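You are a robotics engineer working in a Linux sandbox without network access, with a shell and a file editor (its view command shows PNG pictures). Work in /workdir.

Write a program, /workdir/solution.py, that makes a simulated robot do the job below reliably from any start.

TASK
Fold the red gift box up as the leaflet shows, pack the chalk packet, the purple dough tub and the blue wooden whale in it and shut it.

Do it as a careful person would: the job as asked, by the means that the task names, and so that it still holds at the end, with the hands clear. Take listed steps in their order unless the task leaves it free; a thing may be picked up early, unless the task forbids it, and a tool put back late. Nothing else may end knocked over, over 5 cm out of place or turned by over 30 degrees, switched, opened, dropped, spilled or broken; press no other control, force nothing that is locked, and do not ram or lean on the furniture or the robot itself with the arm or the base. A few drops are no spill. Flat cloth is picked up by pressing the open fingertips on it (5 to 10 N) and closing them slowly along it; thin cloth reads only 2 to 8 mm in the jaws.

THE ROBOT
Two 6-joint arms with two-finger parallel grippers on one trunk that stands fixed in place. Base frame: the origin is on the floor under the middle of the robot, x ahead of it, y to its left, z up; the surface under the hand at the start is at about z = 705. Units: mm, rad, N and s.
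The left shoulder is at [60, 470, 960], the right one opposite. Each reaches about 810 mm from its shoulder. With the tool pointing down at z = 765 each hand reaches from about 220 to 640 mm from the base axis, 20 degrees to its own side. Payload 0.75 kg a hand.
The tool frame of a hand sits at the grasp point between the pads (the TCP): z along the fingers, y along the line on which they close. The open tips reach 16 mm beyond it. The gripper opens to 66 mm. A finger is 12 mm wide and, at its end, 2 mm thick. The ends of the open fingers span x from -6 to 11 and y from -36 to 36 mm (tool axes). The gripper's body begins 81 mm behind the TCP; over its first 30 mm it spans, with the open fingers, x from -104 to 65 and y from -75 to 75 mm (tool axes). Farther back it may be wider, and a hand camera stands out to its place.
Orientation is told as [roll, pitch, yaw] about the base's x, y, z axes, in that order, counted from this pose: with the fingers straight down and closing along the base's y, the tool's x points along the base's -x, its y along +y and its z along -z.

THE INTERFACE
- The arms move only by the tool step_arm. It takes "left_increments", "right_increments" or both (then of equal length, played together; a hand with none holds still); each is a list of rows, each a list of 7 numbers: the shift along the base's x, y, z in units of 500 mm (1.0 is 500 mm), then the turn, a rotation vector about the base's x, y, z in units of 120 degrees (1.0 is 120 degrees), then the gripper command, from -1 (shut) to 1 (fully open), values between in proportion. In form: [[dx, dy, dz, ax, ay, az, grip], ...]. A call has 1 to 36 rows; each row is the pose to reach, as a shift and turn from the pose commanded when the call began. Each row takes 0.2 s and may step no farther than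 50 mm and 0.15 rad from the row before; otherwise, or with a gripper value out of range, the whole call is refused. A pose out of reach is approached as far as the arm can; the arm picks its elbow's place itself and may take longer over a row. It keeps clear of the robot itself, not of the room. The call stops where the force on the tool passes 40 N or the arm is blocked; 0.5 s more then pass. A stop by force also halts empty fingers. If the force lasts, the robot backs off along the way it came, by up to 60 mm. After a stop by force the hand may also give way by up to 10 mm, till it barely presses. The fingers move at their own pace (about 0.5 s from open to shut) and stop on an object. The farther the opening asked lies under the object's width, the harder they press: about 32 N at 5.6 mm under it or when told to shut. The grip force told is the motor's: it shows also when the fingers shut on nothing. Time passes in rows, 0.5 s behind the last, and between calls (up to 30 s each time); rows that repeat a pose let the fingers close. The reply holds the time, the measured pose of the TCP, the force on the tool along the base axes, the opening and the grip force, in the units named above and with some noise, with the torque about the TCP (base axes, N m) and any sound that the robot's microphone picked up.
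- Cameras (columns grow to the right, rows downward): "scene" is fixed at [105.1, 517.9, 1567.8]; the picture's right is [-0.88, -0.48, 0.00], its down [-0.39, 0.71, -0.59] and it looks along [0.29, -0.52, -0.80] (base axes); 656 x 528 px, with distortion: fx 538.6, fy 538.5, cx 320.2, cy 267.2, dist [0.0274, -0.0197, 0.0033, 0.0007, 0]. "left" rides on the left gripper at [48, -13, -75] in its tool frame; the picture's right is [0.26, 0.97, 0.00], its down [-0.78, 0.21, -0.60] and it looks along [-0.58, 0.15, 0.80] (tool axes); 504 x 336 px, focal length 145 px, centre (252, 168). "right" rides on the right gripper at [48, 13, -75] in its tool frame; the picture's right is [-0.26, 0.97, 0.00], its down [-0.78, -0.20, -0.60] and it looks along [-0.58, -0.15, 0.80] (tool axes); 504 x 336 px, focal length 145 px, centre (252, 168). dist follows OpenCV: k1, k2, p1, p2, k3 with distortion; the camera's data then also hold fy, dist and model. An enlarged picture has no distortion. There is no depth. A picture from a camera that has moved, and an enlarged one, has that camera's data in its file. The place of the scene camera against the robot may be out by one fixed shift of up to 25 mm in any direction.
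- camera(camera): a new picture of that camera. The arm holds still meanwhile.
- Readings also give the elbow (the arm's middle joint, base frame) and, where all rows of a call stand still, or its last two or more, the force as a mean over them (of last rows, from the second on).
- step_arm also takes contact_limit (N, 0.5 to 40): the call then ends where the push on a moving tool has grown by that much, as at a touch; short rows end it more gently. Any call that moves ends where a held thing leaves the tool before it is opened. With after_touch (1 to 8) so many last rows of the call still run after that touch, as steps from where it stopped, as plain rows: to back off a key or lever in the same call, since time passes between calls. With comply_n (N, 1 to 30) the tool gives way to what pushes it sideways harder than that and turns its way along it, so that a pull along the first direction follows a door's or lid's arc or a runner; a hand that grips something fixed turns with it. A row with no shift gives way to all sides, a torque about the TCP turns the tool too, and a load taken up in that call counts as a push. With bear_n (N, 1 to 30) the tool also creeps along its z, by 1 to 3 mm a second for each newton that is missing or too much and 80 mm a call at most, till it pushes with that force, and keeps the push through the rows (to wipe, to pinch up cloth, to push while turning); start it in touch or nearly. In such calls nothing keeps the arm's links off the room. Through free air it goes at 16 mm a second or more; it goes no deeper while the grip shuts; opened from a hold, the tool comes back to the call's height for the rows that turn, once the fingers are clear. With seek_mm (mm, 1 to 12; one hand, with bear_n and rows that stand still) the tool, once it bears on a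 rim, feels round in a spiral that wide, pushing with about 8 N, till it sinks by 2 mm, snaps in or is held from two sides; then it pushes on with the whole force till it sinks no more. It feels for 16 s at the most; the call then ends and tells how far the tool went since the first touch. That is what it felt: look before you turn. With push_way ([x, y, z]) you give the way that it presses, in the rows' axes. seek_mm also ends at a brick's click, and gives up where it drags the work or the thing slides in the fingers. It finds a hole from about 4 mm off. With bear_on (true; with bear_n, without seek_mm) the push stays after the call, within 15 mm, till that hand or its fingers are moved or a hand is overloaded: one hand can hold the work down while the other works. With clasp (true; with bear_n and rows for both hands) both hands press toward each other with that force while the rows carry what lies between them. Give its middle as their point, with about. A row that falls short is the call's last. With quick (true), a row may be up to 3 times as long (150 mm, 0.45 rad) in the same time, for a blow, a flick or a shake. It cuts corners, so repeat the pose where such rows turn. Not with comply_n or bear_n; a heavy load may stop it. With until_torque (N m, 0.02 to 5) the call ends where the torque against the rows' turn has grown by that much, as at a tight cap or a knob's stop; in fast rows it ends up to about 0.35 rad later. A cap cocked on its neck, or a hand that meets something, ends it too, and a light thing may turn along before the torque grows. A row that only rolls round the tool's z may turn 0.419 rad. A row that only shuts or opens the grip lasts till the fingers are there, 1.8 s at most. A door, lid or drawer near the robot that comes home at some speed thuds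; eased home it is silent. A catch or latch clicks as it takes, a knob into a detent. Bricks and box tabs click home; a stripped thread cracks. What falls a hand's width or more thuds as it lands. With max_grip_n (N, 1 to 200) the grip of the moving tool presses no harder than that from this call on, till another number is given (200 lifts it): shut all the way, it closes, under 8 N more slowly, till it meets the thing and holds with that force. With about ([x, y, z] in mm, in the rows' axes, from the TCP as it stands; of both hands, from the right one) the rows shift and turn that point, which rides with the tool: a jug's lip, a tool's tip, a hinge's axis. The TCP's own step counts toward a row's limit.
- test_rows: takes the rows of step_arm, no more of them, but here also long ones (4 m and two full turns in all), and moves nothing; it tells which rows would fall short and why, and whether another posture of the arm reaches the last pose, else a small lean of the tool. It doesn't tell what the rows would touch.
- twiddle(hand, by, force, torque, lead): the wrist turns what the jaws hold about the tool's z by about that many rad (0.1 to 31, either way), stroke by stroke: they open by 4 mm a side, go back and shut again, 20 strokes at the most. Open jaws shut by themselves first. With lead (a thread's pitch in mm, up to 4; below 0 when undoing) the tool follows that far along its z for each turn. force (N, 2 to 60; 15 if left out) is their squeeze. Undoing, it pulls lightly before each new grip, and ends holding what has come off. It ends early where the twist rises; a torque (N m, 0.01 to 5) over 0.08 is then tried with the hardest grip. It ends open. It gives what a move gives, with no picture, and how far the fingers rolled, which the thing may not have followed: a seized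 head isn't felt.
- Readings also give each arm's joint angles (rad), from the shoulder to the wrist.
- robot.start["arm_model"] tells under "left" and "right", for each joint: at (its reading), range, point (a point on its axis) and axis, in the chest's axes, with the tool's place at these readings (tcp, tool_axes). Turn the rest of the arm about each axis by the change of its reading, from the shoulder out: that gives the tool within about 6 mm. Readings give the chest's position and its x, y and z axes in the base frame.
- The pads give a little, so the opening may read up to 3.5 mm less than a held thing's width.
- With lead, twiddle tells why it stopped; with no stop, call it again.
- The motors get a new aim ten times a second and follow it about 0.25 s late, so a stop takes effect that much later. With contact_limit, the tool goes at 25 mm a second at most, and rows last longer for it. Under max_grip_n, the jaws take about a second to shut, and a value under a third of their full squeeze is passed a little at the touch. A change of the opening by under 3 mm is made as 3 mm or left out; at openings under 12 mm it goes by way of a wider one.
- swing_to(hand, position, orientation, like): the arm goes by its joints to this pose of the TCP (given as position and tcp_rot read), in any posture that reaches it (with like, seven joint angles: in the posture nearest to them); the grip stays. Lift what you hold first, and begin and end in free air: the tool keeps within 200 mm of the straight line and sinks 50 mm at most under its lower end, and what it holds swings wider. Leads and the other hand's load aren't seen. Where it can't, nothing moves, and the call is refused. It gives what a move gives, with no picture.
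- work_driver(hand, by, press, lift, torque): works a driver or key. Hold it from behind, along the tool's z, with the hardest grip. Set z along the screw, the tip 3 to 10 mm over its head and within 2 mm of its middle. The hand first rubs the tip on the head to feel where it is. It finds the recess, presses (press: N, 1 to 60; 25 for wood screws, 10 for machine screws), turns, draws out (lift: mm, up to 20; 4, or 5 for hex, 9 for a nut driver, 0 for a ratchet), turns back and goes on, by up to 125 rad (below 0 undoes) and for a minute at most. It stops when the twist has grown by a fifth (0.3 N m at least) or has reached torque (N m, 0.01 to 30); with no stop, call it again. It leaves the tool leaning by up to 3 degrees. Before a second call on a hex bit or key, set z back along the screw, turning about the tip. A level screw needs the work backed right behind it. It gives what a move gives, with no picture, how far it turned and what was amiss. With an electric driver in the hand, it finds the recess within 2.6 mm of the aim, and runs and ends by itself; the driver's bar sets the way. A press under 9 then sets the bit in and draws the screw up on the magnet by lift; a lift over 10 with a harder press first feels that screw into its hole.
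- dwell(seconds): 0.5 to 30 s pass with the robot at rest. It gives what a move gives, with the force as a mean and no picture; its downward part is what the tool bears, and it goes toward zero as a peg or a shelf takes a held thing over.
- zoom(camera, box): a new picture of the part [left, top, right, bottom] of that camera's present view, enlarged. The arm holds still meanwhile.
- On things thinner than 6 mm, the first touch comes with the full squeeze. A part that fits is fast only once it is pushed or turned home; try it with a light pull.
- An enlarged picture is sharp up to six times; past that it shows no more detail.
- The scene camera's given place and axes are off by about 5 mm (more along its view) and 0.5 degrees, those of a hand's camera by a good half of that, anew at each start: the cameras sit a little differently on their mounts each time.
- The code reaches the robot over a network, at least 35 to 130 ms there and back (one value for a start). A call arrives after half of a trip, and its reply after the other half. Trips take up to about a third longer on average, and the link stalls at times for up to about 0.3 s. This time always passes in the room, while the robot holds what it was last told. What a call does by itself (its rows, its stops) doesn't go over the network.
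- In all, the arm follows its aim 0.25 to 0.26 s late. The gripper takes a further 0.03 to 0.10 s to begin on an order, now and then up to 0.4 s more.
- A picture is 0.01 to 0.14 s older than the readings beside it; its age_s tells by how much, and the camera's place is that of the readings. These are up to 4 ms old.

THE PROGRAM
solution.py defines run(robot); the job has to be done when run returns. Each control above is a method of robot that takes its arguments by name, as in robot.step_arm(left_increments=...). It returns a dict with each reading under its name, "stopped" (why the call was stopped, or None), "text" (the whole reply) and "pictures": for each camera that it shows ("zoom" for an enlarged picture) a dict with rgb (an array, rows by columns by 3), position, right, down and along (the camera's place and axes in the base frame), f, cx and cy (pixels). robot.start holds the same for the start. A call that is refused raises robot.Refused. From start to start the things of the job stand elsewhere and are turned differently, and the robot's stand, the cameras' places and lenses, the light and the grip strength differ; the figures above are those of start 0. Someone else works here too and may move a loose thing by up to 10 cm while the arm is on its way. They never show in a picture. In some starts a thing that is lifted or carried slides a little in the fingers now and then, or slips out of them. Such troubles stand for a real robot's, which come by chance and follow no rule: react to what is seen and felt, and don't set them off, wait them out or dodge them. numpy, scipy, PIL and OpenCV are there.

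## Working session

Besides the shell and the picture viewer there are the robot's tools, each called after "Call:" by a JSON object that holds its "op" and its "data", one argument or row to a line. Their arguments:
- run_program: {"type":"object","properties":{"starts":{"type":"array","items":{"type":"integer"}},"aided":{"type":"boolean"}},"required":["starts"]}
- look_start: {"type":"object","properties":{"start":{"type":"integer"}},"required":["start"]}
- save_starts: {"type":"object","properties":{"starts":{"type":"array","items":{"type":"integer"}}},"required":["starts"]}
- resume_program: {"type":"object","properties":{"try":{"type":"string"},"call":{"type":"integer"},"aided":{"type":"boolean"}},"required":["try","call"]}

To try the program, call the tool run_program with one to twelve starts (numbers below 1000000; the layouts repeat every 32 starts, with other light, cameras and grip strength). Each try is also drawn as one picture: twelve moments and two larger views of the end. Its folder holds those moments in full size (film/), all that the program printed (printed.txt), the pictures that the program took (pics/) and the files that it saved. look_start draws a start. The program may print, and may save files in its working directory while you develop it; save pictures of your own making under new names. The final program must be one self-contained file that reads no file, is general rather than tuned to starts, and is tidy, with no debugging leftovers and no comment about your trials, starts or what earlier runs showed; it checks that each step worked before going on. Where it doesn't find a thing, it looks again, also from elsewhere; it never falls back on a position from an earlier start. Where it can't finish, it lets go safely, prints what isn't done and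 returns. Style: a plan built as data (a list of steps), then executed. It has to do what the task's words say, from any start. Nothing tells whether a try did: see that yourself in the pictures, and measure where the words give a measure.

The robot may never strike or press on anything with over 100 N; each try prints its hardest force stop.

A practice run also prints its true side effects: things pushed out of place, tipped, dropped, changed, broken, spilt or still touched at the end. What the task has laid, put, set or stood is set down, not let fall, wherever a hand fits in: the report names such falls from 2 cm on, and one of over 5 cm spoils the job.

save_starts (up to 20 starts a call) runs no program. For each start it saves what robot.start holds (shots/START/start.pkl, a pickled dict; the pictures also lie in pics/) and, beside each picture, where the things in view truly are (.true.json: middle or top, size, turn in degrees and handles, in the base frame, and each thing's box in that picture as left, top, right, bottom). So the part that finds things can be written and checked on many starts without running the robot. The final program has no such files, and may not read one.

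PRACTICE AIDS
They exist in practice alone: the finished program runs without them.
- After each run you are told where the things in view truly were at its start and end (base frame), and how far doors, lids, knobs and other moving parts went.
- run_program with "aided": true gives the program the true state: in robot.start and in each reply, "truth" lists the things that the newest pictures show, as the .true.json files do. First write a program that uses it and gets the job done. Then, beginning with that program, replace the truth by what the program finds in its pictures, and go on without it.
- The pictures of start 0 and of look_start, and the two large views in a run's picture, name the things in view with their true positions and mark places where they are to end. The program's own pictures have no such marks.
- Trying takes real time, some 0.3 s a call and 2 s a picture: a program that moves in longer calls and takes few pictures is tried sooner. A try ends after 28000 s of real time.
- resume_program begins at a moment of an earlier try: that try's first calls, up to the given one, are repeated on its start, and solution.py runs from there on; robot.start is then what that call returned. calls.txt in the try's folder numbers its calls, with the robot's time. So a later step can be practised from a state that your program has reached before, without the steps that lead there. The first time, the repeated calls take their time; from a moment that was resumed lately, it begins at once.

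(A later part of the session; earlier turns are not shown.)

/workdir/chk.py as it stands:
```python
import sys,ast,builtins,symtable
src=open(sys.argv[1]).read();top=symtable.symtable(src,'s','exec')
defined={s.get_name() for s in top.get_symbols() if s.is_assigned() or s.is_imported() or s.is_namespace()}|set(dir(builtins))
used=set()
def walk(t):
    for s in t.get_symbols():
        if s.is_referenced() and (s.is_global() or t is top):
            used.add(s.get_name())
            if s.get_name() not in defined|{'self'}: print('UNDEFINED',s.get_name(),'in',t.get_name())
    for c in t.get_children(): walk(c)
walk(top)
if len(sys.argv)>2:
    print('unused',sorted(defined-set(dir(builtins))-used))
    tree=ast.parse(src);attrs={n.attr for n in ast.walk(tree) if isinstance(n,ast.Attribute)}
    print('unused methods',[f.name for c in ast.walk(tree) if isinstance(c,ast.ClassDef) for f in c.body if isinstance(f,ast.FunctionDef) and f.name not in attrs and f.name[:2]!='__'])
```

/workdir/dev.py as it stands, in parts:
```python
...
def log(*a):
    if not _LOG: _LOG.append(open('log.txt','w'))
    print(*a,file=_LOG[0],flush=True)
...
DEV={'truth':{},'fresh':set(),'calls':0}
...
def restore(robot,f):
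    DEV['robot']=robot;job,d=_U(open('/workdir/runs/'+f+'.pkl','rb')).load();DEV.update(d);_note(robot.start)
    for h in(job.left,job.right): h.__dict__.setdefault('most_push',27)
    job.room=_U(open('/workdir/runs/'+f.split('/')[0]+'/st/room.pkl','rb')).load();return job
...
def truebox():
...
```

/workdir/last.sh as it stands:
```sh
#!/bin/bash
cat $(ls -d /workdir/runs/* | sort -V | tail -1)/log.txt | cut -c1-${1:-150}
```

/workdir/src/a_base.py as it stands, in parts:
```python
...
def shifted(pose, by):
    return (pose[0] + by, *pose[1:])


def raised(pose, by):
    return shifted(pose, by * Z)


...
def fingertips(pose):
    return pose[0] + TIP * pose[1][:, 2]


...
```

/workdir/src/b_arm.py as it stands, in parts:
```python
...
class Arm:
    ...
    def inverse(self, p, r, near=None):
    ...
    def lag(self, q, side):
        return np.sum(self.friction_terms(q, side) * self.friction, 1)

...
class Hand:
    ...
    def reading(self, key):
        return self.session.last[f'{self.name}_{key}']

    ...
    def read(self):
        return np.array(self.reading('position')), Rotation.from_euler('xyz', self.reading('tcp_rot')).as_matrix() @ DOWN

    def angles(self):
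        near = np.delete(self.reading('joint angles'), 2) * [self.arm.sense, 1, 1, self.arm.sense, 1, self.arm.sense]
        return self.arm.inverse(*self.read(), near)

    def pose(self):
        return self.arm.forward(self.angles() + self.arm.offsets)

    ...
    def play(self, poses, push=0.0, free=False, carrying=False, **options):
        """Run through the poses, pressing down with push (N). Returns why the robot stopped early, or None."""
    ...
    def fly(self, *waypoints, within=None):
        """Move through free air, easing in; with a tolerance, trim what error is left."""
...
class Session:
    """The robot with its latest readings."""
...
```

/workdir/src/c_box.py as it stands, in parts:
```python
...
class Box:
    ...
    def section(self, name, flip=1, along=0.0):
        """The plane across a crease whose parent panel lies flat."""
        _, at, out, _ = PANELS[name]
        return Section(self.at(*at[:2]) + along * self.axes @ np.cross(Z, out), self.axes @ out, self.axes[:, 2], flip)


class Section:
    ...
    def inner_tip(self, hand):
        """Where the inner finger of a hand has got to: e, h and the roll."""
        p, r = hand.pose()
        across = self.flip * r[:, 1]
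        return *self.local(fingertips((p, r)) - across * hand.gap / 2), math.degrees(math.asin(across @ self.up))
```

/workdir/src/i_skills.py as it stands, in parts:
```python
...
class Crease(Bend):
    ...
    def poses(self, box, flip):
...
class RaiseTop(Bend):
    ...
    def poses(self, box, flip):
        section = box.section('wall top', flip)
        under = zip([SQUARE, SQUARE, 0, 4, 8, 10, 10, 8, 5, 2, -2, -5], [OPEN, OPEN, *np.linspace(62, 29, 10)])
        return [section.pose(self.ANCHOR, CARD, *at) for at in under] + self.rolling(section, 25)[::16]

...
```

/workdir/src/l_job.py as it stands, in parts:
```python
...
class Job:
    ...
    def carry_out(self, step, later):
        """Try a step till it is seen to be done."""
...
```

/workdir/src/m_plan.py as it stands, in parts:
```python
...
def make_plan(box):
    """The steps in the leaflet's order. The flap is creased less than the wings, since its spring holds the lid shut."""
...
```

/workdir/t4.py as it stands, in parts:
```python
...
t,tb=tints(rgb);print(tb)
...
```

```bash
cd /workdir && cat x_trace.py; ./brief.sh 117_start5; ./brief.sh 117_start60; cut -c1-170 runs/117_start5/log.txt | head -70
```

```text
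def trace(j,names,section=None,pics=False):
    base=Session.call
    def call(s,name,**kw):
        r=base(s,name,**kw)
        if name in('step_arm','swing_to') and DEV.get('trace',1):
            h=j.left
            if fingertips(h.pose())[2]>705+70: return r
            sec=section or j.box.section('front wall');T=DEV['truth'];b=T['box']
            p,R=h.pose();tip=sec.local(fingertips((p,R)))
            log(' ',DEV['calls'],name[:2],'tips',tip.round(),'in %.1f %.1f r%.0f'%sec.inner_tip(h),'gap %.1f sq %.0f'%(h.gap,h.squeeze),'F',np.round(h.reading('ft_force')),' '.join('%s=%.0f'%(short(k),T[k]['now']) for k in names if k in DEV['fresh']),'@%d,%d,%d t%d'%(*b['centre'],b['tilt']),'STOP'*bool(r['stopped']))
            if pics: base(s,'camera',camera='scene')
        return r
    Session.call=call
#### 117_start5
0@71 ls: >406,205,-175 . |e1.0 1/0 . |e1.0 14/12 6/12 |e0.9 11/10 5/10 |e0.8 11/10 4/10 |e0.8 11/10 5/10 |e0.8 26/23 15/23 |e0.6 24/23 15/23 |e0.8 23/23 15/23 |e0.6 32/41 38/41 {FAILED it has not worked in several tries} {ls=41 @440,201,707 y-177 t0}
#### 117_start60
0@61 ls: >315,391,-150 . |e0.3 9/6 1/6 |e0.2 27/30 . {ROOM there is no place where the hands can do it} {MISHAP 109 there is no place where the hands can do it} . {ROOM there is no place where the hands can do it} {MISHAP 112 there is no place where the hands can do it} . {ROOM there is no place where the hands can do it} {MISHAP 115 there is no place where the hands can do it} . {ROOM there is no place where the hands can do it} {MISHAP 118 there is no place where the hands can do it} . {ROOM there is no place where the hands can do it} {MISHAP 121 there is no place where the hands can do it} . {FAILED there is no place where the hands can do it} {ls=30 @303,397,706 y-149 t0}
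  S 38 0.98  445,165/-174 [-5 -5  0] 
  f 67 pdt 260 (array([ 394., -265.]), 0) (array([-6.,  1., 15.]), -91, 0)
  f 70 pdt 200 (array([ 394., -266.]), 0) (array([-6.,  2., 15.]), -91, 0)
  f 70 cp 125 (array([ 481., -256.]), 94) (array([-8.,  0., 10.]), -86, 0)
  f 70 pdt 125 (array([ 394., -266.]), 0) (array([-6.,  2., 15.]), -91, 0)
  f 70 bww 125 (array([ 310., -248.]), 260) (array([-6.,  0., 10.]), -99, 0)
== mark 71 0 fold the left side t105
 move [ 446.  165. -175.] [ 406.  205. -175.] 3
  l 74 0.98  448,165/-174 [-3 -5  0] 
  S 86 0.98  405,199/-174 [-5 -5  0] 
 try 1 ease 1.0 0.0 60.0
  l 89 0.99  405,200/-174 [-5 -4  0] 
  S 102 0.98  407,200/-174 [-5 -5 -1] ls=1/0 lfe=1/0 lbe=-1/0 
  S 105 0.98  407,202/-174 [-5 -2 -3] 
 try 1 ease 1.0 0.0 60.0
  l 108 0.99  407,202/-174 [-5 -3  0] 
  S 123 0.99  413,196/-175 [-5 -6 -1] ls=14/12 lfe=3/0 lbe=-0/0 
  S 126 0.99  415,200/-174 [-3 -2 -3] ls=6/12 lfe=5/0 
 try 1 ease 0.9 6.0 66.0
  l 129 0.99  415,200/-175 [-4 -2  1] ls=6/12 lfe=5/0 
  S 143 0.97  418,196/-175 [-5 -5 -1] ls=11/10 lfe=3/0 lbe=0/0 
  S 146 0.98  420,199/-175 [-3 -2 -2] ls=5/10 
 try 1 ease 0.8 5.0 65.0
  l 149 0.98  419,199/-175 [-4 -3  1] ls=5/10 
  S 163 0.99  417,197/-174 [-5 -5  0] ls=11/10 lfe=2/0 lbe=-0/0 
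  S 166 0.99  419,200/-174 [-3 -2 -2] ls=4/10 lfe=5/0 
 try 1 ease 0.8 4.0 64.0
  l 169 0.98  419,200/-175 [-3 -2  1] ls=4/10 lfe=5/0 
  S 182 0.99  417,198/-175 [-5 -6 -1] ls=11/10 lfe=3/0 lbe=-0/0 
  S 185 0.98  420,201/-175 [-3 -2 -2] ls=5/10 lfe=6/0 
 try 1 ease 0.8 5.0 65.0
  l 188 0.99  419,201/-175 [-4 -2  1] ls=5/10 lfe=6/0 
  S 203 0.99  425,199/-175 [-5 -6  0] ls=26/23 lfe=3/0 lbe=0/0 
  S 206 0.99  426,202/-175 [-4 -3 -3] ls=15/23 lfe=5/0 lbe=7/0 
 try 1 ease 0.6 15.0 75.0
  l 209 0.99  425,201/-175 [-4 -3  0] ls=15/23 lbe=6/0 
  S 221 0.99  421,198/-175 [-5 -6 -1] ls=24/23 lfe=2/0 lbe=4/0 
  S 224 0.99  422,201/-175 [-4 -3 -3] ls=15/23 lfe=4/0 lbe=8/0 
 try 1 ease 0.8 15.0 75.0
  l 227 0.99  421,201/-175 [-5 -2  0] ls=15/23 lbe=7/0 
  S 241 0.99  427,196/-176 [-6 -5  0] ls=23/23 lfe=4/0 lbe=4/0 
  S 244 1.00  428,199/-176 [-4 -2 -3] ls=15/23 lfe=5/0 lbe=7/0 
 try 1 ease 0.6 15.0 75.0
  l 247 0.99  427,199/-176 [-5 -3  0] ls=15/23 lfe=5/0 lbe=6/0 
  S 261 0.98  435,194/-177 [-5 -6  0] ls=32/41 lfe=7/0 lbe=7/0 
  S 264 1.00  436,197/-177 [-4 -3 -3] ls=38/41 lfe=3/0 lbe=0/0 
FAILED it has not worked in several tries
ls=41 @440,201,707 y-177 t0
 MISHAP 264 None
```

View /workdir/start0/pics/000_scene.png

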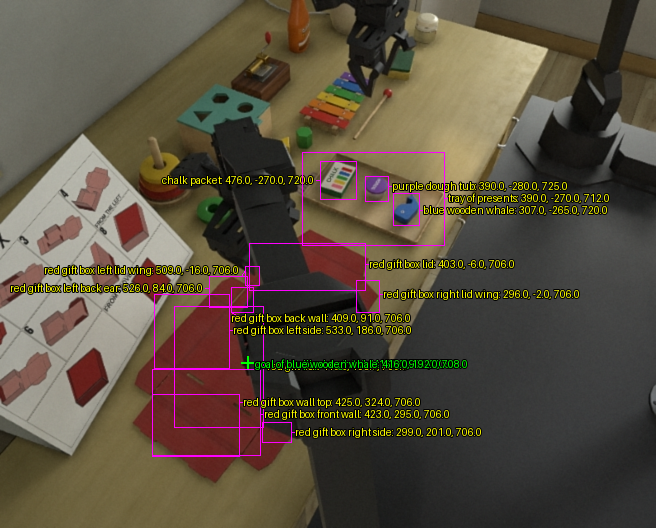

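```bash
cd /workdir && cat x_ear.py; cat mk.sh; cat ev2.py; cat lib.py; cat src/d_see.py | sed -n 1,250p
```

```text
_bear0=bear
def bear(hand,poses,force,**o):
    if not DEV.get('split'): return _bear0(hand,poses,force,**o)
    B=DEV['B']
    for i in range(0,len(poses),DEV['split']):
        _bear0(hand,poses[i:i+DEV['split']],force,**o);T=DEV['truth'];p,R=hand.pose();t=fingertips((p,R));tb=truebox()
        tips=[tb.local(t+s*R[:,1]*hand.gap/2) for s in(1,-1)]
        log(DEV['calls'],*tips,'gap %.0f/%.0f sq %.0f'%(hand.gap,hand.goal[2],hand.squeeze),np.round(hand.reading('ft_force')),tstate())
#!/bin/bash
cd /workdir; cat src/[a-x]_*.py dev.py "$@" > solution.py; python3 -m py_compile solution.py
python3 chk.py solution.py
exec(open('lib.py').read())
import glob
from multiprocessing import Pool
cv2.setNumThreads(1)
def one(f):
    run,n=f.split('/')[1],f.split('/')[-1][:-4]
    if n[0]=='I': return
    d=look(run,n)
    if d['kind']!='S' or not d['truth']: return
    fresh={k:v for k,v in d['doubts'].items() if v>10}
    if not fresh: return
    j=Job.__new__(Job);j.box,j.doubts=d['prior'],dict(d['doubts'])
    box=locate_box(j.box,d['cam'],40,j.box.yaw+np.arange(-10,11,5))[0]
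    Job.refit=_refit0
    ok=j.rescan(box,d['cam'],fresh,0.77)
    return run,n,ok,DEV['share'],{k:(j.box.bends[k],d['truth'].bends[k]) for k in fresh if k in d['fresh']}
if __name__=='__main__':
    R=[r for r in Pool(8).map(one,sorted(sum([glob.glob('runs/%s*/looks/*.pkl'%a) for a in sys.argv[1:]],[]))) if r]
    E={}
    for run,n,ok,sh,b in R:
        for k,(g,t) in b.items():
            if ok: E.setdefault(k.replace('left ','').replace('right ',''),[]).append(g-t)
            if ok and abs(g-t)>9: print(run,n,'%.2f'%sh,short(k),'%.0f/%.0f'%(g,t),end='; ')
    print('\nrejected',sum(not r[2] for r in R),'of',len(R),'share',np.percentile([r[3] for r in R],[5,25,50]).round(2)*100)
    print({k:(len(v),round(np.mean(v),1),round(np.std(v),1)) for k,v in E.items()})
import sys,pickle
exec(open('solution.py').read())
class U(pickle.Unpickler):
    def persistent_load(s,n): return None if n=='ROBOT' else globals()[n]
def load(f):
    run=f.split('/')[0]
    j,d=U(open('runs/'+f+'.pkl','rb')).load();j.room=U(open('runs/'+run+'/st/room.pkl','rb')).load();DEV.update(d);j.left.most_push=27;return j
def roomimg(j,box=None):
    h=(j.room.clear<=0).sum(2)*7
    im=cv2.applyColorMap(np.clip(h,0,255).astype('u1'),cv2.COLORMAP_JET);im[h==0]=255
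    im=cv2.resize(im,None,fx=3,fy=3,interpolation=0)
    for c in (box or j.box).corners():
        cv2.polylines(im,[(((c-j.room.corner)[:,1::-1])/7*3).astype('i4')],True,(0,0,200),1)
    return im[::-1,::-1].copy()
def look(run,n):
    d=pickle.load(open('runs/%s/looks/%s.pkl'%(run,n),'rb'));d['cam']['red']=redness(d['cam']['rgb'])
    for k in('prior','got','truth'):
        if d[k]: b=Box(0,0);b.__dict__.update(d[k]);d[k]=b
    return d
def gam(a,g=.6): return ((a/255.)**g*255).astype('u1')[...,::-1].copy()
def draw(d,box=None,scale=1):
    im=cv2.resize(gam(d['cam']['rgb']),None,fx=scale,fy=scale)
    _,_,p,n,band=visible_edges(box or d['got'],d['cam'])
    for q,b in zip(p,band): cv2.circle(im,tuple((q*scale).astype(int)),1,(255,255,0) if b else(0,255,0),-1)
    return im
# ---------------------------------------------------------------- seeing the fingers and the box

def profiles(image, centres, normals, reach):
    """The image sampled every quarter pixel along a short line through each centre."""
    steps = np.arange(-reach, reach + 0.01, 0.25)
    q = centres[:, None] + normals[:, None] * steps[:, None] - 0.5
    return steps, map_coordinates(image, [q[..., 1], q[..., 0]], order=1, cval=np.nan)


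def step_place(values, first, width):
    """Where, in samples from first, a profile makes its step within the given width."""
    part = np.take_along_axis(values, np.clip(first[:, None] + np.arange(width + 1), 0, values.shape[1] - 1), 1)
    share = (part[:, -1:] - part) / (part[:, -1:] - part[:, :1] + 1e-6)
    return np.clip(share, -0.2, 1.2).sum(1) - 0.5


def image_normals(cam, points, tangents, outward):
    p = project(cam, points)
    t = project(cam, points + tangents) - p
    n = np.c_[t[:, 1], -t[:, 0]] / (np.linalg.norm(t, axis=1)[:, None] + 1e-9)
    return p, n * np.sign(np.sum(n * (project(cam, points + outward) - p), 1))[:, None]


# Outline edges of an open finger (tool axes, y from its pad): from, to, outward, points.
FINGER_EDGES = [((-4.1, 0.7, 8), (-19.9, 4.9, -37), (-1, 0, 0), 14),
                ((8.7, 3.8, 13), (14.4, 14.9, -14), (0, 1, 0), 14),
                ((0, 0, 15.9), (5, 0, 15.9), (0, 0, 1), 5)]
FINGER_HULL = np.array([(-7, -2, 18), (11, -2, 18), (11, 6, 18), (18, 45, -30), (29, 70, -62), (-40, 60, -70), (-40, 5, -80)])


def find_mount(arm, pictures):
    """How the hand camera sits on its mount, from where it sees its own open fingers in all these pictures."""
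    spread = np.r_[2.5, 2.5, 2.5, np.radians([0.25] * 3)]
    grey = np.mean([picture['rgb'].max(2) for picture in pictures], 0) + 10
    tcp, r = arm.forward(pictures[0]['angles'])
    edges = [(np.linspace(a, b, n) + Y * pictures[0]['gap'] / 2, np.tile(unit(np.subtract(b, a)), (n, 1)),
              np.tile(out, (n, 1))) for a, b, out, n in FINGER_EDGES]
    points, tangents, outward = (np.vstack([v * (1, s, 1) for v in part for s in (1, -1)]) @ r.T for part in zip(*edges))
    points, x = points + tcp, np.zeros(6)

    def camera(x):
        return arm.camera(pictures[0], np.zeros(6), x * spread)

    for reach in (12, 8, 6, 4, 3, 3):
        p, n = image_normals(camera(x), points, tangents, outward)
        steps, v = profiles(grey, p, n, reach + 1)
        rise = np.nan_to_num(np.log(v[:, 8:] / v[:, :-8]))
        k = rise.argmax(1)
        found = p + n * np.clip(np.nan_to_num(steps[k] + (step_place(v, k - 3, 14) - 3) / 4), -reach, reach)[:, None]
        n = n * (rise.max(1) > 0.15)[:, None]
        x = least_squares(lambda x: np.r_[np.sum((project(camera(x), points) - found) * n, 1), 0.4 * x], x,
                          loss='cauchy', f_scale=max(0.4, reach / 6), max_nfev=8).x
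    return x * spread


def outline_samples():
    """For each panel: points along its outline, their tangents and outward normals, and whether the card is cut there."""
    samples = {}
    for name, (_, _, _, outline) in PANELS.items():
        rows = []
        for a, b in zip(outline, np.roll(outline, -1, 0)):
            length, t = np.linalg.norm(b - a), unit(b - a)
            if length > 20:
                rows += [[*(a + s * t), 0, *t, 0, t[1], -t[0], 0] for s in np.linspace(3, length - 3, int(length / 4))]
        points, tangents, normals = np.array(rows).reshape(-1, 3, 3).transpose(1, 0, 2)
        creases = [(at, out) for other, (parent, at, out, _) in PANELS.items() if name in (other, parent) and parent]
        cut = np.min([np.abs((points - at) @ out) for at, out in creases], 0) > 1
        samples[name] = points, tangents, normals, cut
    return samples


SAMPLES = outline_samples()


def first_card(frames, eye, points):
    """How far along each ray from the eye the card is first met (1 is at the point), or infinity."""
    nearest = np.full(len(points), np.inf)
    for name, hull in HULLS.items():
        r, t = frames[name]
        start, ray = (eye - t) @ r, (points - eye) @ r
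        far = (CARD / 2 - start[2]) / (ray[:, 2] + 1e-9)
        offset = (start[:2] + far[:, None] * ray[:, :2])[:, None] - hull
        edge = np.roll(hull, -1, 0) - hull
        inside = (edge[:, 0] * offset[..., 1] - edge[:, 1] * offset[..., 0] >= 0).all(1)
        nearest = np.where(inside & (far > 0), np.minimum(nearest, far), nearest)
    return nearest


def visible_edges(box, cam, names=PANELS):
    """Edges of the box that show: its outline against the surroundings, and brown cut edges in front of red card.

    Gives their places, panels, pixels and outward normals there, and which of them are such brown bands."""
    frames, eye, parts = box.frames(), cam['position'], []
    for name in names:
        (flat, tangents, normals, cut), (r, t) = SAMPLES[name], frames[name]
        view = (eye - t) @ r - flat
        facing = np.sum(view * normals, 1) / np.linalg.norm(view, axis=1)
        upper = ((facing > 0) != (view[:, 2] > CARD / 2))[:, None]
        parts.append(((flat + CARD * upper * Z) @ r.T + t, (flat + CARD / 2 * Z) @ r.T + t, tangents @ r.T,
                      (normals + (2 * upper - 1) * Z) @ r.T, cut * facing, np.full(len(flat), name)))
    points, middles, tangents, outward, showing, panel = (np.concatenate(v) for v in zip(*parts))
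    aside = np.cross(points - eye, tangents)
    aside *= (np.sign(np.sum(aside * outward, 1)) / (np.linalg.norm(aside, axis=1) + 1e-9))[:, None]
    depth = (points - eye) @ cam['along']
    pixel = aside * (depth / cam['f'])[:, None]
    near, far = (first_card(frames, eye, points + k * pixel) for k in (1, 4))
    band = (showing > 0.5) & np.isfinite(near + far) & (first_card(frames, eye, middles) > 0.985)
    points = points + (middles - points) * np.select([band, showing > 0], [1, 2])[:, None]      # red ends where a cut edge begins
    p, n = image_normals(cam, points, tangents, aside)
    keep = (depth > 25) & (p > 4).all(1) & (p < np.array(cam['rgb'].shape[1::-1]) - 4).all(1)
    keep &= band | np.isinf(near) & np.isinf(far)
    keep[keep] = ~cam['hidden'][p[keep, 1].astype(int), p[keep, 0].astype(int)]
    return points[keep], panel[keep], p[keep], n[keep], band[keep]


def redness(rgb):
    r, g, b = (rgb[..., c].astype('f4') for c in range(3))
    return (r - np.maximum(g, b)) / (r + g + 12)


def behind_fingers(cam, pose, gap):
    """The parts of a hand's picture that its fingers hide."""
    hidden = np.zeros(cam['rgb'].shape[:2], 'u1')
    for side in (1, -1):
        pixels = project(cam, pose[0] + (FINGER_HULL + Y * gap / 2) * (1, side, 1) @ pose[1].T)
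        cv2.fillConvexPoly(hidden, cv2.convexHull(pixels.astype('i4')), 1)
    return hidden > 0


def card_edges(cam, p, n, band, reach):
    """Along each normal, how far off the red card ends, or a band crosses it; else nan.

    The step in brightness is the sharper one. Against shadow there is only the step in colour."""
    steps, green = profiles(cam['rgb'][..., 1].astype('f4') + 6, p, n, min(40, math.ceil(reach.max())) + 5)
    red = profiles(cam['red'], p, n, steps[-1])[1]
    inner = np.fmax(red[:, :-40], red[:, 12:-28])
    ends = (inner > 0.22) * (np.fmax(red[:, 30:-10], red[:, 38:-2]) < 0.5 * inner)
    rise, fade = np.log(green[:, 24:-16] / green[:, 16:-24]) * ends, 1.5 * (red[:, 14:-26] - red[:, 26:-14]) * ends
    flank = np.fmin(red[:, 5:-35], red[:, 35:-5])
    dip = 2.5 * (flank - (red[:, 16:-24] + red[:, 20:-20] + red[:, 24:-16]) / 3) * (flank > 0.18)
    off, places = steps[20:-20] / reach[:, None], np.full(len(p), np.nan)
    for cue, wanted, values in ((fade, ~band, red), (rise, ~band, green), (dip, band, None)):
        strength = np.nan_to_num(cue) * (np.abs(off) <= 1)
        k = (strength * (1 - 0.4 * off ** 2)).argmax(1)
        place = steps[k + 20] if values is None else steps[k + 14] + step_place(values, k + 14, 12) / 4
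        places = np.where(wanted & (strength[np.arange(len(k)), k] > 0.2), place, places)
    return places


def fit_box(box, cam, pose_spread, bend_spread):
    """The box that best matches the picture, given how far its pose (mm, degrees) and bends may be off.

    Also gives the covariance of all these, and the share of the edges that was found."""
    loose, spread = list(bend_spread), np.r_[pose_spread, list(bend_spread.values())]
    x, doubt = np.zeros(len(spread)), np.eye(len(spread))

    def state():
        v = x * spread
        return Box(box.origin + v[:3], exp_rot(np.radians(v[3:6])) @ box.axes,
                   box.bends | {name: box.bends[name] + d for name, d in zip(loose, v[6:])})

    for slack in (1, 1, 0.7, 0.5, 0.3, 0.15, 0.08, 0.04, 0.02, 0.02):
        now = state()
        frames, (points, panel, p, n, band) = now.frames(), visible_edges(now, cam)
        if len(p) < 20:
            return box, doubt, 0.0
        pull = np.stack([np.sum((project(cam, points + 0.1 * axis) - p) * n, 1) * 10 for axis in (X, Y, Z)], 1)
        columns = [pull, np.radians(np.cross(points - now.origin, pull))]
        for name in loose:
            (r, t), (_, at, out, _) = frames[name], PANELS[name]
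            columns.append(np.radians(np.cross(points - r @ at - t, pull) @ r @ np.cross(out, Z))
                           * np.isin(panel, offspring(name)))
        slope = np.column_stack(columns) * spread
        reach = 2 + 2.5 * np.sqrt(np.sum((slope @ doubt) * slope, 1) + slack ** 2 * np.sum(slope ** 2, 1))
        off = card_edges(cam, p, n, band, reach)
        seen, change = np.isfinite(off), np.zeros(len(x))
        slope, off, scale = slope[seen], off[seen], np.clip(reach[seen], 0, 40) / 4 + band[seen] / 2
        for _ in range(4):
            weight = 0.25 / (scale ** 2 + (off - slope @ change) ** 2)
            doubt = np.linalg.inv(slope.T @ (slope * weight[:, None]) + np.eye(len(x)))
            change = doubt @ (slope.T @ (off * weight) - x)
        x += change
    near = np.maximum(2, 3 * np.linalg.norm(pull, axis=1))
    return state(), doubt * np.outer(spread, spread), np.mean(np.isfinite(card_edges(cam, p, n, band, near)))


def scan_bend(box, cam, name, spread):
    """The bend of one crease at which most edges of the card beyond it are found."""
    def support(bend):
        _, _, p, n, band = visible_edges(box.bent({name: bend}), cam, offspring(name))
        off = card_edges(cam, p, n, band, np.full(len(p), 4.0)) if len(p) else np.zeros(0)
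        return np.nansum(np.exp(-off ** 2 / 8)) - 0.3 * len(p) - ((bend - box.bends[name]) / spread) ** 2

    return max(np.arange(max(-20, box.bends[name] - 3 * spread), min(135, box.bends[name] + 3 * spread), 3), key=support)


def level_grid(centre, span, step):
    """Points on the level of centre, with rows along x and columns along y."""
    steps = np.arange(-round(span / step), round(span / step) + 1) * step
    return centre + steps[:, None, None] * X + steps[None, :, None] * Y


def top_view(cam, image, centre, span, step):
    """The picture laid out on a level grid; 0 where it shows nothing."""
    points = level_grid(centre, span, step)
    pixels = np.where(((points - cam['position']) @ cam['along'] > 20)[..., None], project(cam, points) - 0.5, -9)
    return cv2.remap(image.astype('f4'), pixels.astype('f4'), None, cv2.INTER_LINEAR)


def locate(cam, score, solids, centre, reach, yaws, step, rim=0.0, allowed=None):
    """Where, within reach of centre, a thing made of convex solids covers the most score, with little of it in a rim round it.

    Gives its place, its yaw and the mean score under it."""
    eye, best = cam['position'], (-np.inf,)

    def shadows(yaw):
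        points = [solid @ turn(Z, yaw).T + centre for solid in solids]
        return [(eye + (p - eye) * ((eye[2] - centre[2]) / (eye[2] - p[:, 2:])) - centre)[:, 1::-1] / step for p in points]

    outlines = [shadows(yaw) for yaw in yaws]
    half, rim = math.ceil(max(np.abs(np.vstack(o)).max() for o in outlines) + rim / step), round(rim / step)
    view, places = top_view(cam, score, centre, (half + round(reach / step)) * step, step), level_grid(centre, reach, step)
    barred = np.zeros(places.shape[:2], bool) if allowed is None else ~allowed(places)
    for yaw, polygons in zip(yaws, outlines):
        mask = np.zeros((2 * half + 1,) * 2, 'u1')
        for polygon in polygons:
            cv2.fillConvexPoly(mask, cv2.convexHull(((polygon + half) * 16).round().astype('i4')), 1, shift=4)
        sums = cv2.matchTemplate(view, mask.astype('f4'), cv2.TM_CCORR)
        if rim:
            ring = cv2.dilate(mask, cv2.getStructuringElement(cv2.MORPH_ELLIPSE, (2 * rim + 1,) * 2)) - mask
            sums -= cv2.matchTemplate(np.maximum(view, 0), ring.astype('f4'), cv2.TM_CCORR)
        sums[barred] = -mask.size
        at = np.unravel_index(sums.argmax(), sums.shape)
        best = max(best, (sums[at], at, yaw, sums[at] / mask.sum()))
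    return places[best[1]], *best[2:]


def locate_box(box, cam, reach, yaws):
    """The box moved to where the picture is red, and how much of it is red there. What the fingers hide doesn't count."""
    score = np.where(cam['red'] > 0.2, 1.0, -1.0 * ~cam['hidden'])
    solids = [corners - TABLE * Z for corners in box.placed(0, 0, 0).corners()]
    place, yaw, _ = locate(cam, score, solids, box.origin, reach, yaws, 4)
    place, yaw, cover = locate(cam, score, solids, place, 20, yaw + np.arange(-4, 5), 2)
    return box.placed(*place[:2], yaw), cover
```

```bash
cd /workdir && cat > x_ct.py <<'E'
def ctrace(j,name):
    base=Session.call
    def call(s,nm,**kw):
        r=base(s,nm,**kw)
        if nm=='step_arm':
            h=j.left
            if fingertips(h.pose())[2]>705+40: return r
            T=DEV['truth'];tb=truebox();sec=tb.section(name,DEV.get('flip',1))
            log('   ',DEV['calls'],'in %.1f %.1f r%.0f'%sec.inner_tip(h),'gap %.1f/%.0f sq %.0f'%(h.gap,(kw['left_increments'][-1][6]+1)*33,h.squeeze),'F',np.round(h.reading('ft_force')),'%.0f'%T[name]['now'],'@%.0f,%.0f t%d'%(*tb.origin[:2],T['box']['tilt']),'STOP'*bool(r['stopped']))
        return r
    Session.call=call
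_bear0=bear
def bear(hand,poses,force,**o):
    n=DEV.get('split') or len(poses)
    for i in range(0,len(poses),n):
        st=_bear0(hand,poses[i:i+n],force,**o)
        if st: return st
E
cat > r.py <<'E'
def run(robot):
    j=restore(robot,'117_start5/st/71');ctrace(j,'left side');DEV['split']=4
    st=make_plan(j.box)[0];st.tries=3
    try: j.carry_out(st,[])
    except Failed as e: log(e)
E
./mk.sh x_ct.py r.py
```

```text
(no output)
```

Call:
{"op": "resume_program", "data": {
  "try": "117_start5",
  "call": 71,
  "aided": true
}}

```text
start 5: the program ran to its end; ended at 225 s after 92 calls; force stops 0; side effects: none; picture: runs/120_start5/film.png
truly, at the start (base frame, mm): red gift box middle [451.0, 171.0, 706.0], turned -174.0 degrees; chalk packet middle [473.0, -256.0, 720.0], turned -86.0 degrees; red gift box inside top [451.0, 169.0, 708.0], turned -174.0 degrees; purple dough tub middle [387.0, -264.0, 725.0], turned -91.0 degrees; blue wooden whale middle [304.0, -248.0, 720.0], turned -99.0 degrees; tray of presents middle [387.0, -254.0, 712.0], turned -91.0 degrees; red gift box lid flap middle [481.0, -120.0, 706.0], turned to 0.0 degrees (shut 90.0, open 0.0); red gift box right lid wing middle [366.0, -42.0, 706.0], turned to 0.0 degrees (shut 90.0, open 0.0); red gift box lid middle [472.0, -28.0, 706.0], turned to 0.0 degrees (shut 90.0, open 0.0); blue stacking ring middle [585.0, -120.0, 714.0], turned -90.0 degrees; red gift box right back ear middle [345.0, 57.0, 706.0], turned to 0.0 degrees (shut 90.0, open 0.0); blue cylinder block middle [608.0, -243.0, 724.0], turned -73.0 degrees; red gift box right side middle [335.0, 159.0, 706.0], turned to 0.0 degrees (shut 90.0, open 0.0); red cube block middle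 [630.0, -190.0, 721.0], turned -90.0 degrees; red gift box back wall middle [462.0, 69.0, 706.0], turned to -0.0 degrees (shut 90.0, open 0.0); red gift box left lid wing middle [578.0, -20.0, 706.0], turned to 0.0 degrees (shut 90.0, open 0.0)
truly, at the end (base frame, mm): red gift box middle [427.0, 189.0, 707.0], turned -172.0 degrees; chalk packet middle [473.0, -256.0, 720.0], turned -86.0 degrees; red gift box inside top [428.0, 187.0, 708.0], turned -172.0 degrees; purple dough tub middle [387.0, -264.0, 725.0], turned -91.0 degrees; blue wooden whale middle [304.0, -248.0, 720.0], turned -99.0 degrees; gift box leaflet middle [700.0, 268.0, 838.0], turned -85.0 degrees; red gift box left side middle [541.0, 205.0, 717.0], turned to 24.0 degrees (shut 90.0, open 0.0); red gift box left front ear middle [527.0, 306.0, 717.0], turned to 0.1 degrees (shut 90.0, open 0.0); red gift box left back ear middle [555.0, 104.0, 717.0], turned to 0.4 degrees (shut 90.0, open 0.0); red gift box front wall middle [413.0, 290.0, 707.0], turned to 0.1 degrees (shut 90.0, open 0.0); red gift box wall top middle [409.0, 318.0, 707.0], turned to -0.0 degrees (shut 90.0, open 0.0); red gift box back wall middle [442.0, 87.0, 707.0], turned to -0.0 degrees (shut 90.0, open 0.0); red gift box inner wall middle [405.0, 347.0, 707.0], turned to -0.0 degrees (shut 90.0, open 0.0); red gift box left lid wing middle [561.0, 3.0, 707.0], turned to 0.2 degrees (shut 90.0, open 0.0); red gift box right side middle [311.0, 172.0, 707.0], turned to 0.3 degrees (shut 90.0, open 0.0); glockenspiel mallet middle [512.0, -520.0, 713.0], turned -90.0 degrees
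truly, parts that move: red gift box lid flap turns from 90 (shut) to 0 (open) degrees: 0 at the start, 0 to 0 on the way, 0 at the end; red gift box right lid wing turns from 90 (shut) to 0 (open) degrees: 0 at the start, 0 to 0 on the way, 0 at the end; red gift box lid turns from 90 (shut) to 0 (open) degrees: 0 at the start, -0.1 to 0 on the way, 0 at the end; red gift box right back ear turns from 90 (shut) to 0 (open) degrees: 0 at the start, 0 to 0.2 on the way, 0.2 at the end; red gift box right side turns from 90 (shut) to 0 (open) degrees: 0 at the start, 0 to 0.3 on the way, 0.3 at the end; red gift box back wall turns from 90 (shut) to 0 (open) degrees: -0 at the start, -0 to 0.1 on the way, -0 at the end; red gift box left lid wing turns from 90 (shut) to 0 (open) degrees: 0 at the start, 0 to 0.2 on the way, 0.2 at the end; red gift box right front ear turns from 90 (shut) to 0 (open) degrees: -0 at the start, -0 to 0.1 on the way, 0.1 at the end
```

```bash
cd /workdir && ./last.sh
```

```text
 move [ 446.  165. -175.] [ 406.  185. -175.] 3
  l 74 0.98  447,165/-174 [-3 -5  0] 
    75 in -60.0 12.9 r-0 gap 66.0/66 sq 0 F [-2.  2.  1.] 0 @451,171 t0 
    76 in -60.6 10.5 r-0 gap 66.0/66 sq 0 F [-3.  2.  1.] 0 @451,171 t0 
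    77 in -61.4 10.5 r-0 gap 66.0/66 sq 0 F [-0.  1.  0.] 0 @451,171 t0 
    78 in -62.3 10.5 r-0 gap 66.0/66 sq 0 F [ 1.  0. -1.] 0 @451,171 t0 
    79 in -63.5 9.5 r0 gap 66.0/66 sq 0 F [ 1. -1. -0.] 0 @451,171 t0 
    80 in -62.9 5.1 r-0 gap 65.6/66 sq 0 F [-2.  1. 13.] 0 @451,171 t0 
    81 in -64.2 5.0 r0 gap 66.0/66 sq 0 F [ 4. -4.  7.] 0 @441,177 t0 
    82 in -65.1 4.8 r-0 gap 65.6/66 sq 0 F [ 7. -4. 13.] 0 @424,186 t0 
    83 in -66.0 5.3 r-1 gap 64.9/66 sq 0 F [ 7. -3. 12.] 0 @420,188 t0 
    84 in -66.9 29.7 r0 gap 66.0/66 sq 0 F [ 2. -2. -2.] 0 @414,189 t0 
  S 88 0.99  408,184/-173 [-5 -5  0] 
 try 1 ease 1.0 0.0 60.0
  l 91 0.99  408,184/-173 [-5 -4  0] 
    92 in -19.2 9.0 r-3 gap 66.0/66 sq 0 F [ 1. -1.  0.] 0 @414,189 t0 
    93 in -19.4 8.9 r-3 gap 66.0/66 sq 0 F [-2.  1.  0.] 0 @414,189 t0 
    94 in -17.9 9.6 r-3 gap 66.0/66 sq 0 F [-2.  1.  1.] 0 @414,189 t0 
    95 in -17.0 9.8 r-3 gap 66.0/66 sq 0 F [-2.  1.  0.] 0 @414,189 t0 
    96 in -15.6 9.4 r-2 gap 66.0/66 sq 0 F [ 1. -1. -1.] 0 @414,189 t0 
    97 in -8.5 5.0 r-1 gap 66.0/66 sq 0 F [ 0. -0. 10.] 0 @414,189 t0 
    98 in -8.5 4.8 r-1 gap 65.6/66 sq 0 F [ 4. -2. 18.] 0 @414,189 t0 
    99 in -7.4 4.9 r-2 gap 59.5/59 sq 0 F [ 6. -3. 16.] 0 @417,190 t0 
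    100 in -7.1 4.9 r-2 gap 53.0/53 sq 0 F [ 1. -1. 21.] 0 @417,190 t0 
    101 in 3.1 5.7 r17 gap 65.6/66 sq 0 F [ 0. -1.  9.] 0 @416,190 t0 
  S 106 0.99  409,184/-173 [-5 -5 -1] ls=0/0 lfe=2/0 lbe=0/0 
  S 109 0.98  410,187/-173 [-4 -2 -3] 
 try 1 ease 1.0 0.0 60.0
  l 112 0.99  409,187/-173 [-6 -3  0] 
    113 in -19.2 10.3 r-3 gap 65.6/66 sq 0 F [ 0. -1.  2.] 0 @415,190 t0 
    114 in -20.1 7.4 r-3 gap 65.6/66 sq 0 F [-2.  2.  1.] -0 @415,190 t0 
    115 in -16.0 10.1 r-3 gap 65.6/66 sq 0 F [-4.  2.  0.] -0 @415,190 t0 
    116 in -16.0 7.0 r-2 gap 65.6/66 sq 0 F [ 3. -2.  0.] -0 @415,190 t0 
    117 in -16.9 6.1 r-3 gap 65.6/66 sq 0 F [ 2. -2. -0.] -0 @415,190 t0 
    118 in -11.2 5.2 r-1 gap 65.3/66 sq 0 F [ 1. -1.  7.] 0 @415,190 t0 
    119 in -11.0 4.8 r-1 gap 66.0/66 sq 1 F [ 1.  0. 23.] 0 @415,190 t0 
    120 in -11.2 5.0 r-2 gap 60.2/59 sq 0 F [ 2. -2. 17.] 0 @416,190 t0 
    121 in -11.2 5.0 r-2 gap 56.4/53 sq 6 F [ 5. -2. 23.] 0 @416,190 t0 
    122 in -10.8 5.0 r1 gap 56.1/46 sq 4 F [ 7. -3. 14.] 4 @413,190 t0 
    123 in -10.8 5.0 r11 gap 46.2/46 sq 0 F [-4.  2. 22.] 0 @414,190 t0 
    124 in -10.9 5.2 r21 gap 45.6/45 sq 0 F [-1. -0. 20.] 0 @414,190 t0 
    125 in -11.0 5.6 r32 gap 44.9/44 sq 0 F [-3.  2. 23.] 0 @414,190 t0 
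    126 in -11.2 6.0 r42 gap 39.4/42 sq 0 F [-3.  2. 23.] 0 @414,190 t0 
    127 in -11.4 5.4 r48 gap 39.1/41 sq 0 F [-2.  0. 22.] 0 @414,190 t0 
    128 in -11.3 6.2 r36 gap 65.3/66 sq 0 F [-2.  1.  6.] 0 @425,189 t0 
  S 133 0.99  418,183/-172 [-6 -6 -1] ls=1/0 lfe=2/0 lbe=-1/0 
  S 136 0.98  419,186/-172 [-5 -3 -3] 
 try 1 ease 0.9 0.0 60.0
  l 139 0.99  418,185/-172 [-5 -3  0] 
    140 in -19.1 8.8 r-3 gap 65.6/66 sq 0 F [0. 0. 1.] 0 @424,189 t0 
    141 in -19.5 8.3 r-3 gap 65.6/66 sq 0 F [-2.  1.  2.] 0 @424,189 t0 
    142 in -15.6 10.1 r-2 gap 65.6/66 sq 0 F [ 2. -0. -0.] 0 @424,189 t0 
    143 in -16.9 8.2 r-2 gap 65.6/66 sq 0 F [ 2. -1. -0.] 0 @424,189 t0 
    144 in -17.7 8.2 r-3 gap 65.6/66 sq 0 F [ 1. -0. -1.] 0 @424,189 t0 
    145 in -10.6 5.3 r-2 gap 65.6/66 sq 0 F [ 1. -2.  5.] 0 @424,189 t0 
    146 in -10.5 4.9 r-1 gap 66.0/66 sq 0 F [ 2. -0. 22.] 0 @424,189 t0 
    147 in -9.8 4.9 r-2 gap 60.9/59 sq 0 F [ 5. -2. 16.] 0 @427,188 t0 
    148 in -9.9 5.0 r-2 gap 55.1/53 sq 8 F [ 2.  2. 20.] 0 @427,188 t0 
    149 in -10.0 5.0 r2 gap 55.1/45 sq 8 F [ 7. -3. 18.] 4 @427,188 t0 
    150 in -10.0 5.3 r12 gap 54.7/45 sq 7 F [ 4. -1. 23.] 16 @427,188 t0 
    151 in -10.4 5.5 r22 gap 54.1/44 sq 5 F [ 5. -2. 21.] 26 @427,188 t0 
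    152 in -10.3 5.8 r32 gap 53.0/42 sq 6 F [ 4. -1. 21.] 38 @427,188 t0 
    153 in -9.6 6.1 r43 gap 51.0/41 sq 6 F [ 6. -1. 21.] 48 @426,189 t0 
    154 in -6.8 6.1 r49 gap 49.0/39 sq 5 F [ 8. -2. 22.] 52 @426,189 t0 
  call 155 step_arm row 4 the held thing left the tool; C=M 
    155 in 0.7 12.1 r51 gap 42.2/66 sq 0 F [-1.  1.  1.] 24 @429,188 t0 STOP
    156 in -5.6 12.3 r34 gap 66.0/66 sq 0 F [ 0.  0. -2.] 24 @427,189 t0 
  S 160 0.97  421,183/-172 [-6 -5  0] ls=24/24 lfe=6/0 lbe=-0/0 
  S 163 0.99  423,186/-172 [-4 -2 -3] ls=17/24 lfe=5/0 lbe=6/0 
it has not worked in several tries
```

```bash
cd /workdir && cat > r.py <<'E'
def plant(hand, pose, grip, aside=np.zeros(3)):
    hand.fly(raised(shifted(pose, aside), 68), raised(pose, 8), within=1.2)
    def show():
        q=hand.angles();aim=hand.arm.inverse(*hand.aim,q)
        log('      miss',(hand.pose()[0]-pose[0]),'lag',(aim-q)*1000,'side',hand.arm.side,'model',hand.arm.lag(q,hand.arm.side)*1000,np.round(hand.reading('ft_force')))
    show();log(hand.arm.friction*1000,hand.angles())
    for h,p in zip((5, 3, 1.5, 0.5, 0, 0, 0, 0),[0, 0, 0, 0, 0, 5, 11, 14]):
        hand.play([raised(pose,h)],[p],max_grip_n=grip);show()
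    raise KeyboardInterrupt
def run(robot):
    j=restore(robot,'117_start5/st/71')
    st=make_plan(j.box)[0];st.tries=3
    try: j.carry_out(st,[])
    except KeyboardInterrupt as e: log(e)
E
./mk.sh r.py
```

```text
(no output)
```

Call:
{"op": "resume_program", "data": {
  "try": "117_start5",
  "call": 71,
  "aided": true
}}

```text
start 5: the program ran to its end; ended at 121 s after 16 calls; force stops 0; side effects: gift box is still touched; picture: runs/121_start5/film.png
truly, at the start (base frame, mm): red gift box middle [451.0, 171.0, 706.0], turned -174.0 degrees; chalk packet middle [473.0, -256.0, 720.0], turned -86.0 degrees; red gift box inside top [451.0, 169.0, 708.0], turned -174.0 degrees; purple dough tub middle [387.0, -264.0, 725.0], turned -91.0 degrees; blue wooden whale middle [304.0, -248.0, 720.0], turned -99.0 degrees; tray of presents middle [387.0, -254.0, 712.0], turned -91.0 degrees; red gift box lid flap middle [481.0, -120.0, 706.0], turned to 0.0 degrees (shut 90.0, open 0.0); red gift box right lid wing middle [366.0, -42.0, 706.0], turned to 0.0 degrees (shut 90.0, open 0.0); red gift box lid middle [472.0, -28.0, 706.0], turned to 0.0 degrees (shut 90.0, open 0.0); blue stacking ring middle [585.0, -120.0, 714.0], turned -90.0 degrees; red gift box right back ear middle [345.0, 57.0, 706.0], turned to 0.0 degrees (shut 90.0, open 0.0); blue cylinder block middle [608.0, -243.0, 724.0], turned -73.0 degrees; red gift box right side middle [335.0, 159.0, 706.0], turned to 0.0 degrees (shut 90.0, open 0.0); red cube block middle [630.0, -190.0, 721.0], turned -90.0 degrees; red gift box back wall middle [462.0, 69.0, 706.0], turned to -0.0 degrees (shut 90.0, open 0.0); red gift box left lid wing middle [578.0, -20.0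, 706.0], turned to 0.0 degrees (shut 90.0, open 0.0)
truly, at the end (base frame, mm): red gift box middle [452.0, 170.0, 706.0], turned -174.0 degrees; chalk packet middle [473.0, -256.0, 720.0], turned -86.0 degrees; red gift box inside top [452.0, 169.0, 708.0], turned -174.0 degrees; purple dough tub middle [387.0, -264.0, 725.0], turned -91.0 degrees; blue wooden whale middle [304.0, -248.0, 720.0], turned -99.0 degrees; red gift box back wall middle [462.0, 69.0, 706.0], turned to 0.1 degrees (shut 90.0, open 0.0); red gift box left side middle [568.0, 182.0, 706.0], turned to 0.0 degrees (shut 90.0, open 0.0); red gift box right side middle [335.0, 159.0, 706.0], turned to 0.0 degrees (shut 90.0, open 0.0); red gift box left back ear middle [579.0, 81.0, 706.0], turned to 0.0 degrees (shut 90.0, open 0.0); red gift box right back ear middle [346.0, 57.0, 706.0], turned to 0.0 degrees (shut 90.0, open 0.0); red gift box front wall middle [441.0, 272.0, 707.0], turned to -0.0 degrees (shut 90.0, open 0.0); left birch drawer middle [381.0, 94.0, 591.0], slid to 0.0 (shut 0.0, open 304.0); red gift box lid middle [472.0, -28.0, 707.0], turned to -0.0 degrees (shut 90.0, open 0.0); red gift box wall top middle [438.0, 301.0, 707.0], turned to -0.0 degrees (shut 90.0, open 0.0); red gift box left front ear middle [558.0, 284.0, 707.0], turned to -0.0 degrees (shut 90.0, open 0.0); red gift box right front ear middle [325.0, 261.0, 707.0], turned to -0.0 degrees (shut 90.0, open 0.0)
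truly, parts that move: red gift box lid flap turns from 90 (shut) to 0 (open) degrees: 0 at the start, 0 to 0 on the way, 0 at the end; red gift box right lid wing turns from 90 (shut) to 0 (open) degrees: 0 at the start, 0 to 0 on the way, 0 at the end; red gift box lid turns from 90 (shut) to 0 (open) degrees: 0 at the start, 0 to 0 on the way, -0 at the end; red gift box right back ear turns from 90 (shut) to 0 (open) degrees: 0 at the start, 0 to 0 on the way, 0 at the end; red gift box right side turns from 90 (shut) to 0 (open) degrees: 0 at the start, 0 to 0 on the way, 0 at the end; red gift box back wall turns from 90 (shut) to 0 (open) degrees: -0 at the start, -0 to 0.1 on the way, 0.1 at the end; red gift box left lid wing turns from 90 (shut) to 0 (open) degrees: 0 at the start, 0 to 0 on the way, 0 at the end; red gift box inner wall turns from 90 (shut) to 0 (open) degrees: -0 at the start, -0 to -0 on the way, -0 at the end
```

```bash
cd /workdir && ./last.sh 200
```

```text
 move [ 446.  165. -175.] [ 406.  185. -175.] 3
  l 74 0.98  447,165/-174 [-3 -5  0] 
      miss [-2.3  1.2  5.6] lag [  4.   -8.6 -21.4   3.6 -12.2 -28. ] side [ 1.   1.  -1.  -0.1 -1.  -1. ] model [  3.5  -4.7 -19.8   1.3  -7.  -21.5] [ 0.  0. -0.]
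[[ -0.3   0.    3.8   0. ]
 [ -1.3 -10.5   5.    3.8]
 [ -0.8 -15.6   9.    7.4]
 [  2.6  -5.5   9.4   0.6]
 [  0.5  -0.4   7.4   0.1]
 [ -6.6  -3.7  14.9   0.4]] [-0.7  1.1  1.1  0.   1.  -2.4]
      miss [-1.1  2.1  5.5] lag [  3.9  -1.6 -24.4   5.5 -13.5 -25.2] side [ 1.  1. -1.  1. -1. -1.] model [  3.5  -4.7 -19.8  12.   -7.  -21.5] [-1.  0.  1.]
      miss [-0.8  0.   5.4] lag [  4.3   2.5 -25.2  -6.6  -8.5 -21.2] side [ 1.  1. -1. -1. -1. -1.] model [  3.5  -4.7 -19.8  -6.7  -7.  -21.5] [-2.  2.  1.]
      miss [-0.2 -0.5  4.9] lag [  3.9   5.  -26.5  -3.8  -5.4 -17.8] side [ 1.   1.  -1.  -0.9 -1.  -0.7] model [  3.5  -4.7 -19.8  -5.5  -7.  -16.9] [-1.  2.  2.]
      miss [0.3 1.4 2.6] lag [  3.8   0.3 -22.    2.1 -12.2 -21.8] side [ 1.   1.  -1.   0.9 -1.  -1. ] model [  3.5  -4.7 -19.8  10.7  -7.  -21.5] [-2.  3.  1.]
      miss [-0.5  0.1  2.4] lag [  3.1   1.5 -23.6  -4.2  -9.8 -21.6] side [ 1.  1. -1. -1. -1. -1.] model [  3.5  -4.7 -19.8  -6.7  -7.  -21.5] [-3.  1.  0.]
      miss [-0.6 -0.   1.6] lag [  4.6   5.9 -17.    6.9 -12.3 -21.6] side [ 0.7  1.  -1.   1.  -1.  -1. ] model [  2.2  -4.7 -19.8  12.   -7.  -21.5] [-2.  1.  4.]
      miss [ 0.1 -0.2  1.7] lag [  3.6  15.1 -13.3  -6.7  -9.7 -21.7] side [ 1.  1. -1. -1. -1. -1.] model [  3.5  -4.7 -19.8  -6.7  -7.  -21.5] [-1.  1. 10.]
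      miss [ 0.3 -0.1  1.5] lag [  3.1  19.9 -13.1  -5.9  -6.5 -20.5] side [ 1.  1. -1. -1. -1. -1.] model [  3.5  -4.7 -19.8  -6.6  -7.  -21.5] [-2.  1. 17.]
```

```bash
cd /workdir && python3 - <<'E'
s=open('r.py').read()
s=s.replace("def plant(hand, pose, grip, aside=np.zeros(3)):\n","_p0=plant\ndef plant(hand, pose, grip, aside=np.zeros(3)):\n    if grip>7: return _p0(hand,pose,grip,aside)\n")
s=s.replace("    raise Key","    bear(hand,[pose]*3,21);show()\n    raise Key")
open('r.py','w').write(s)
E
./mk.sh r.py
```

```text
(no output)
```

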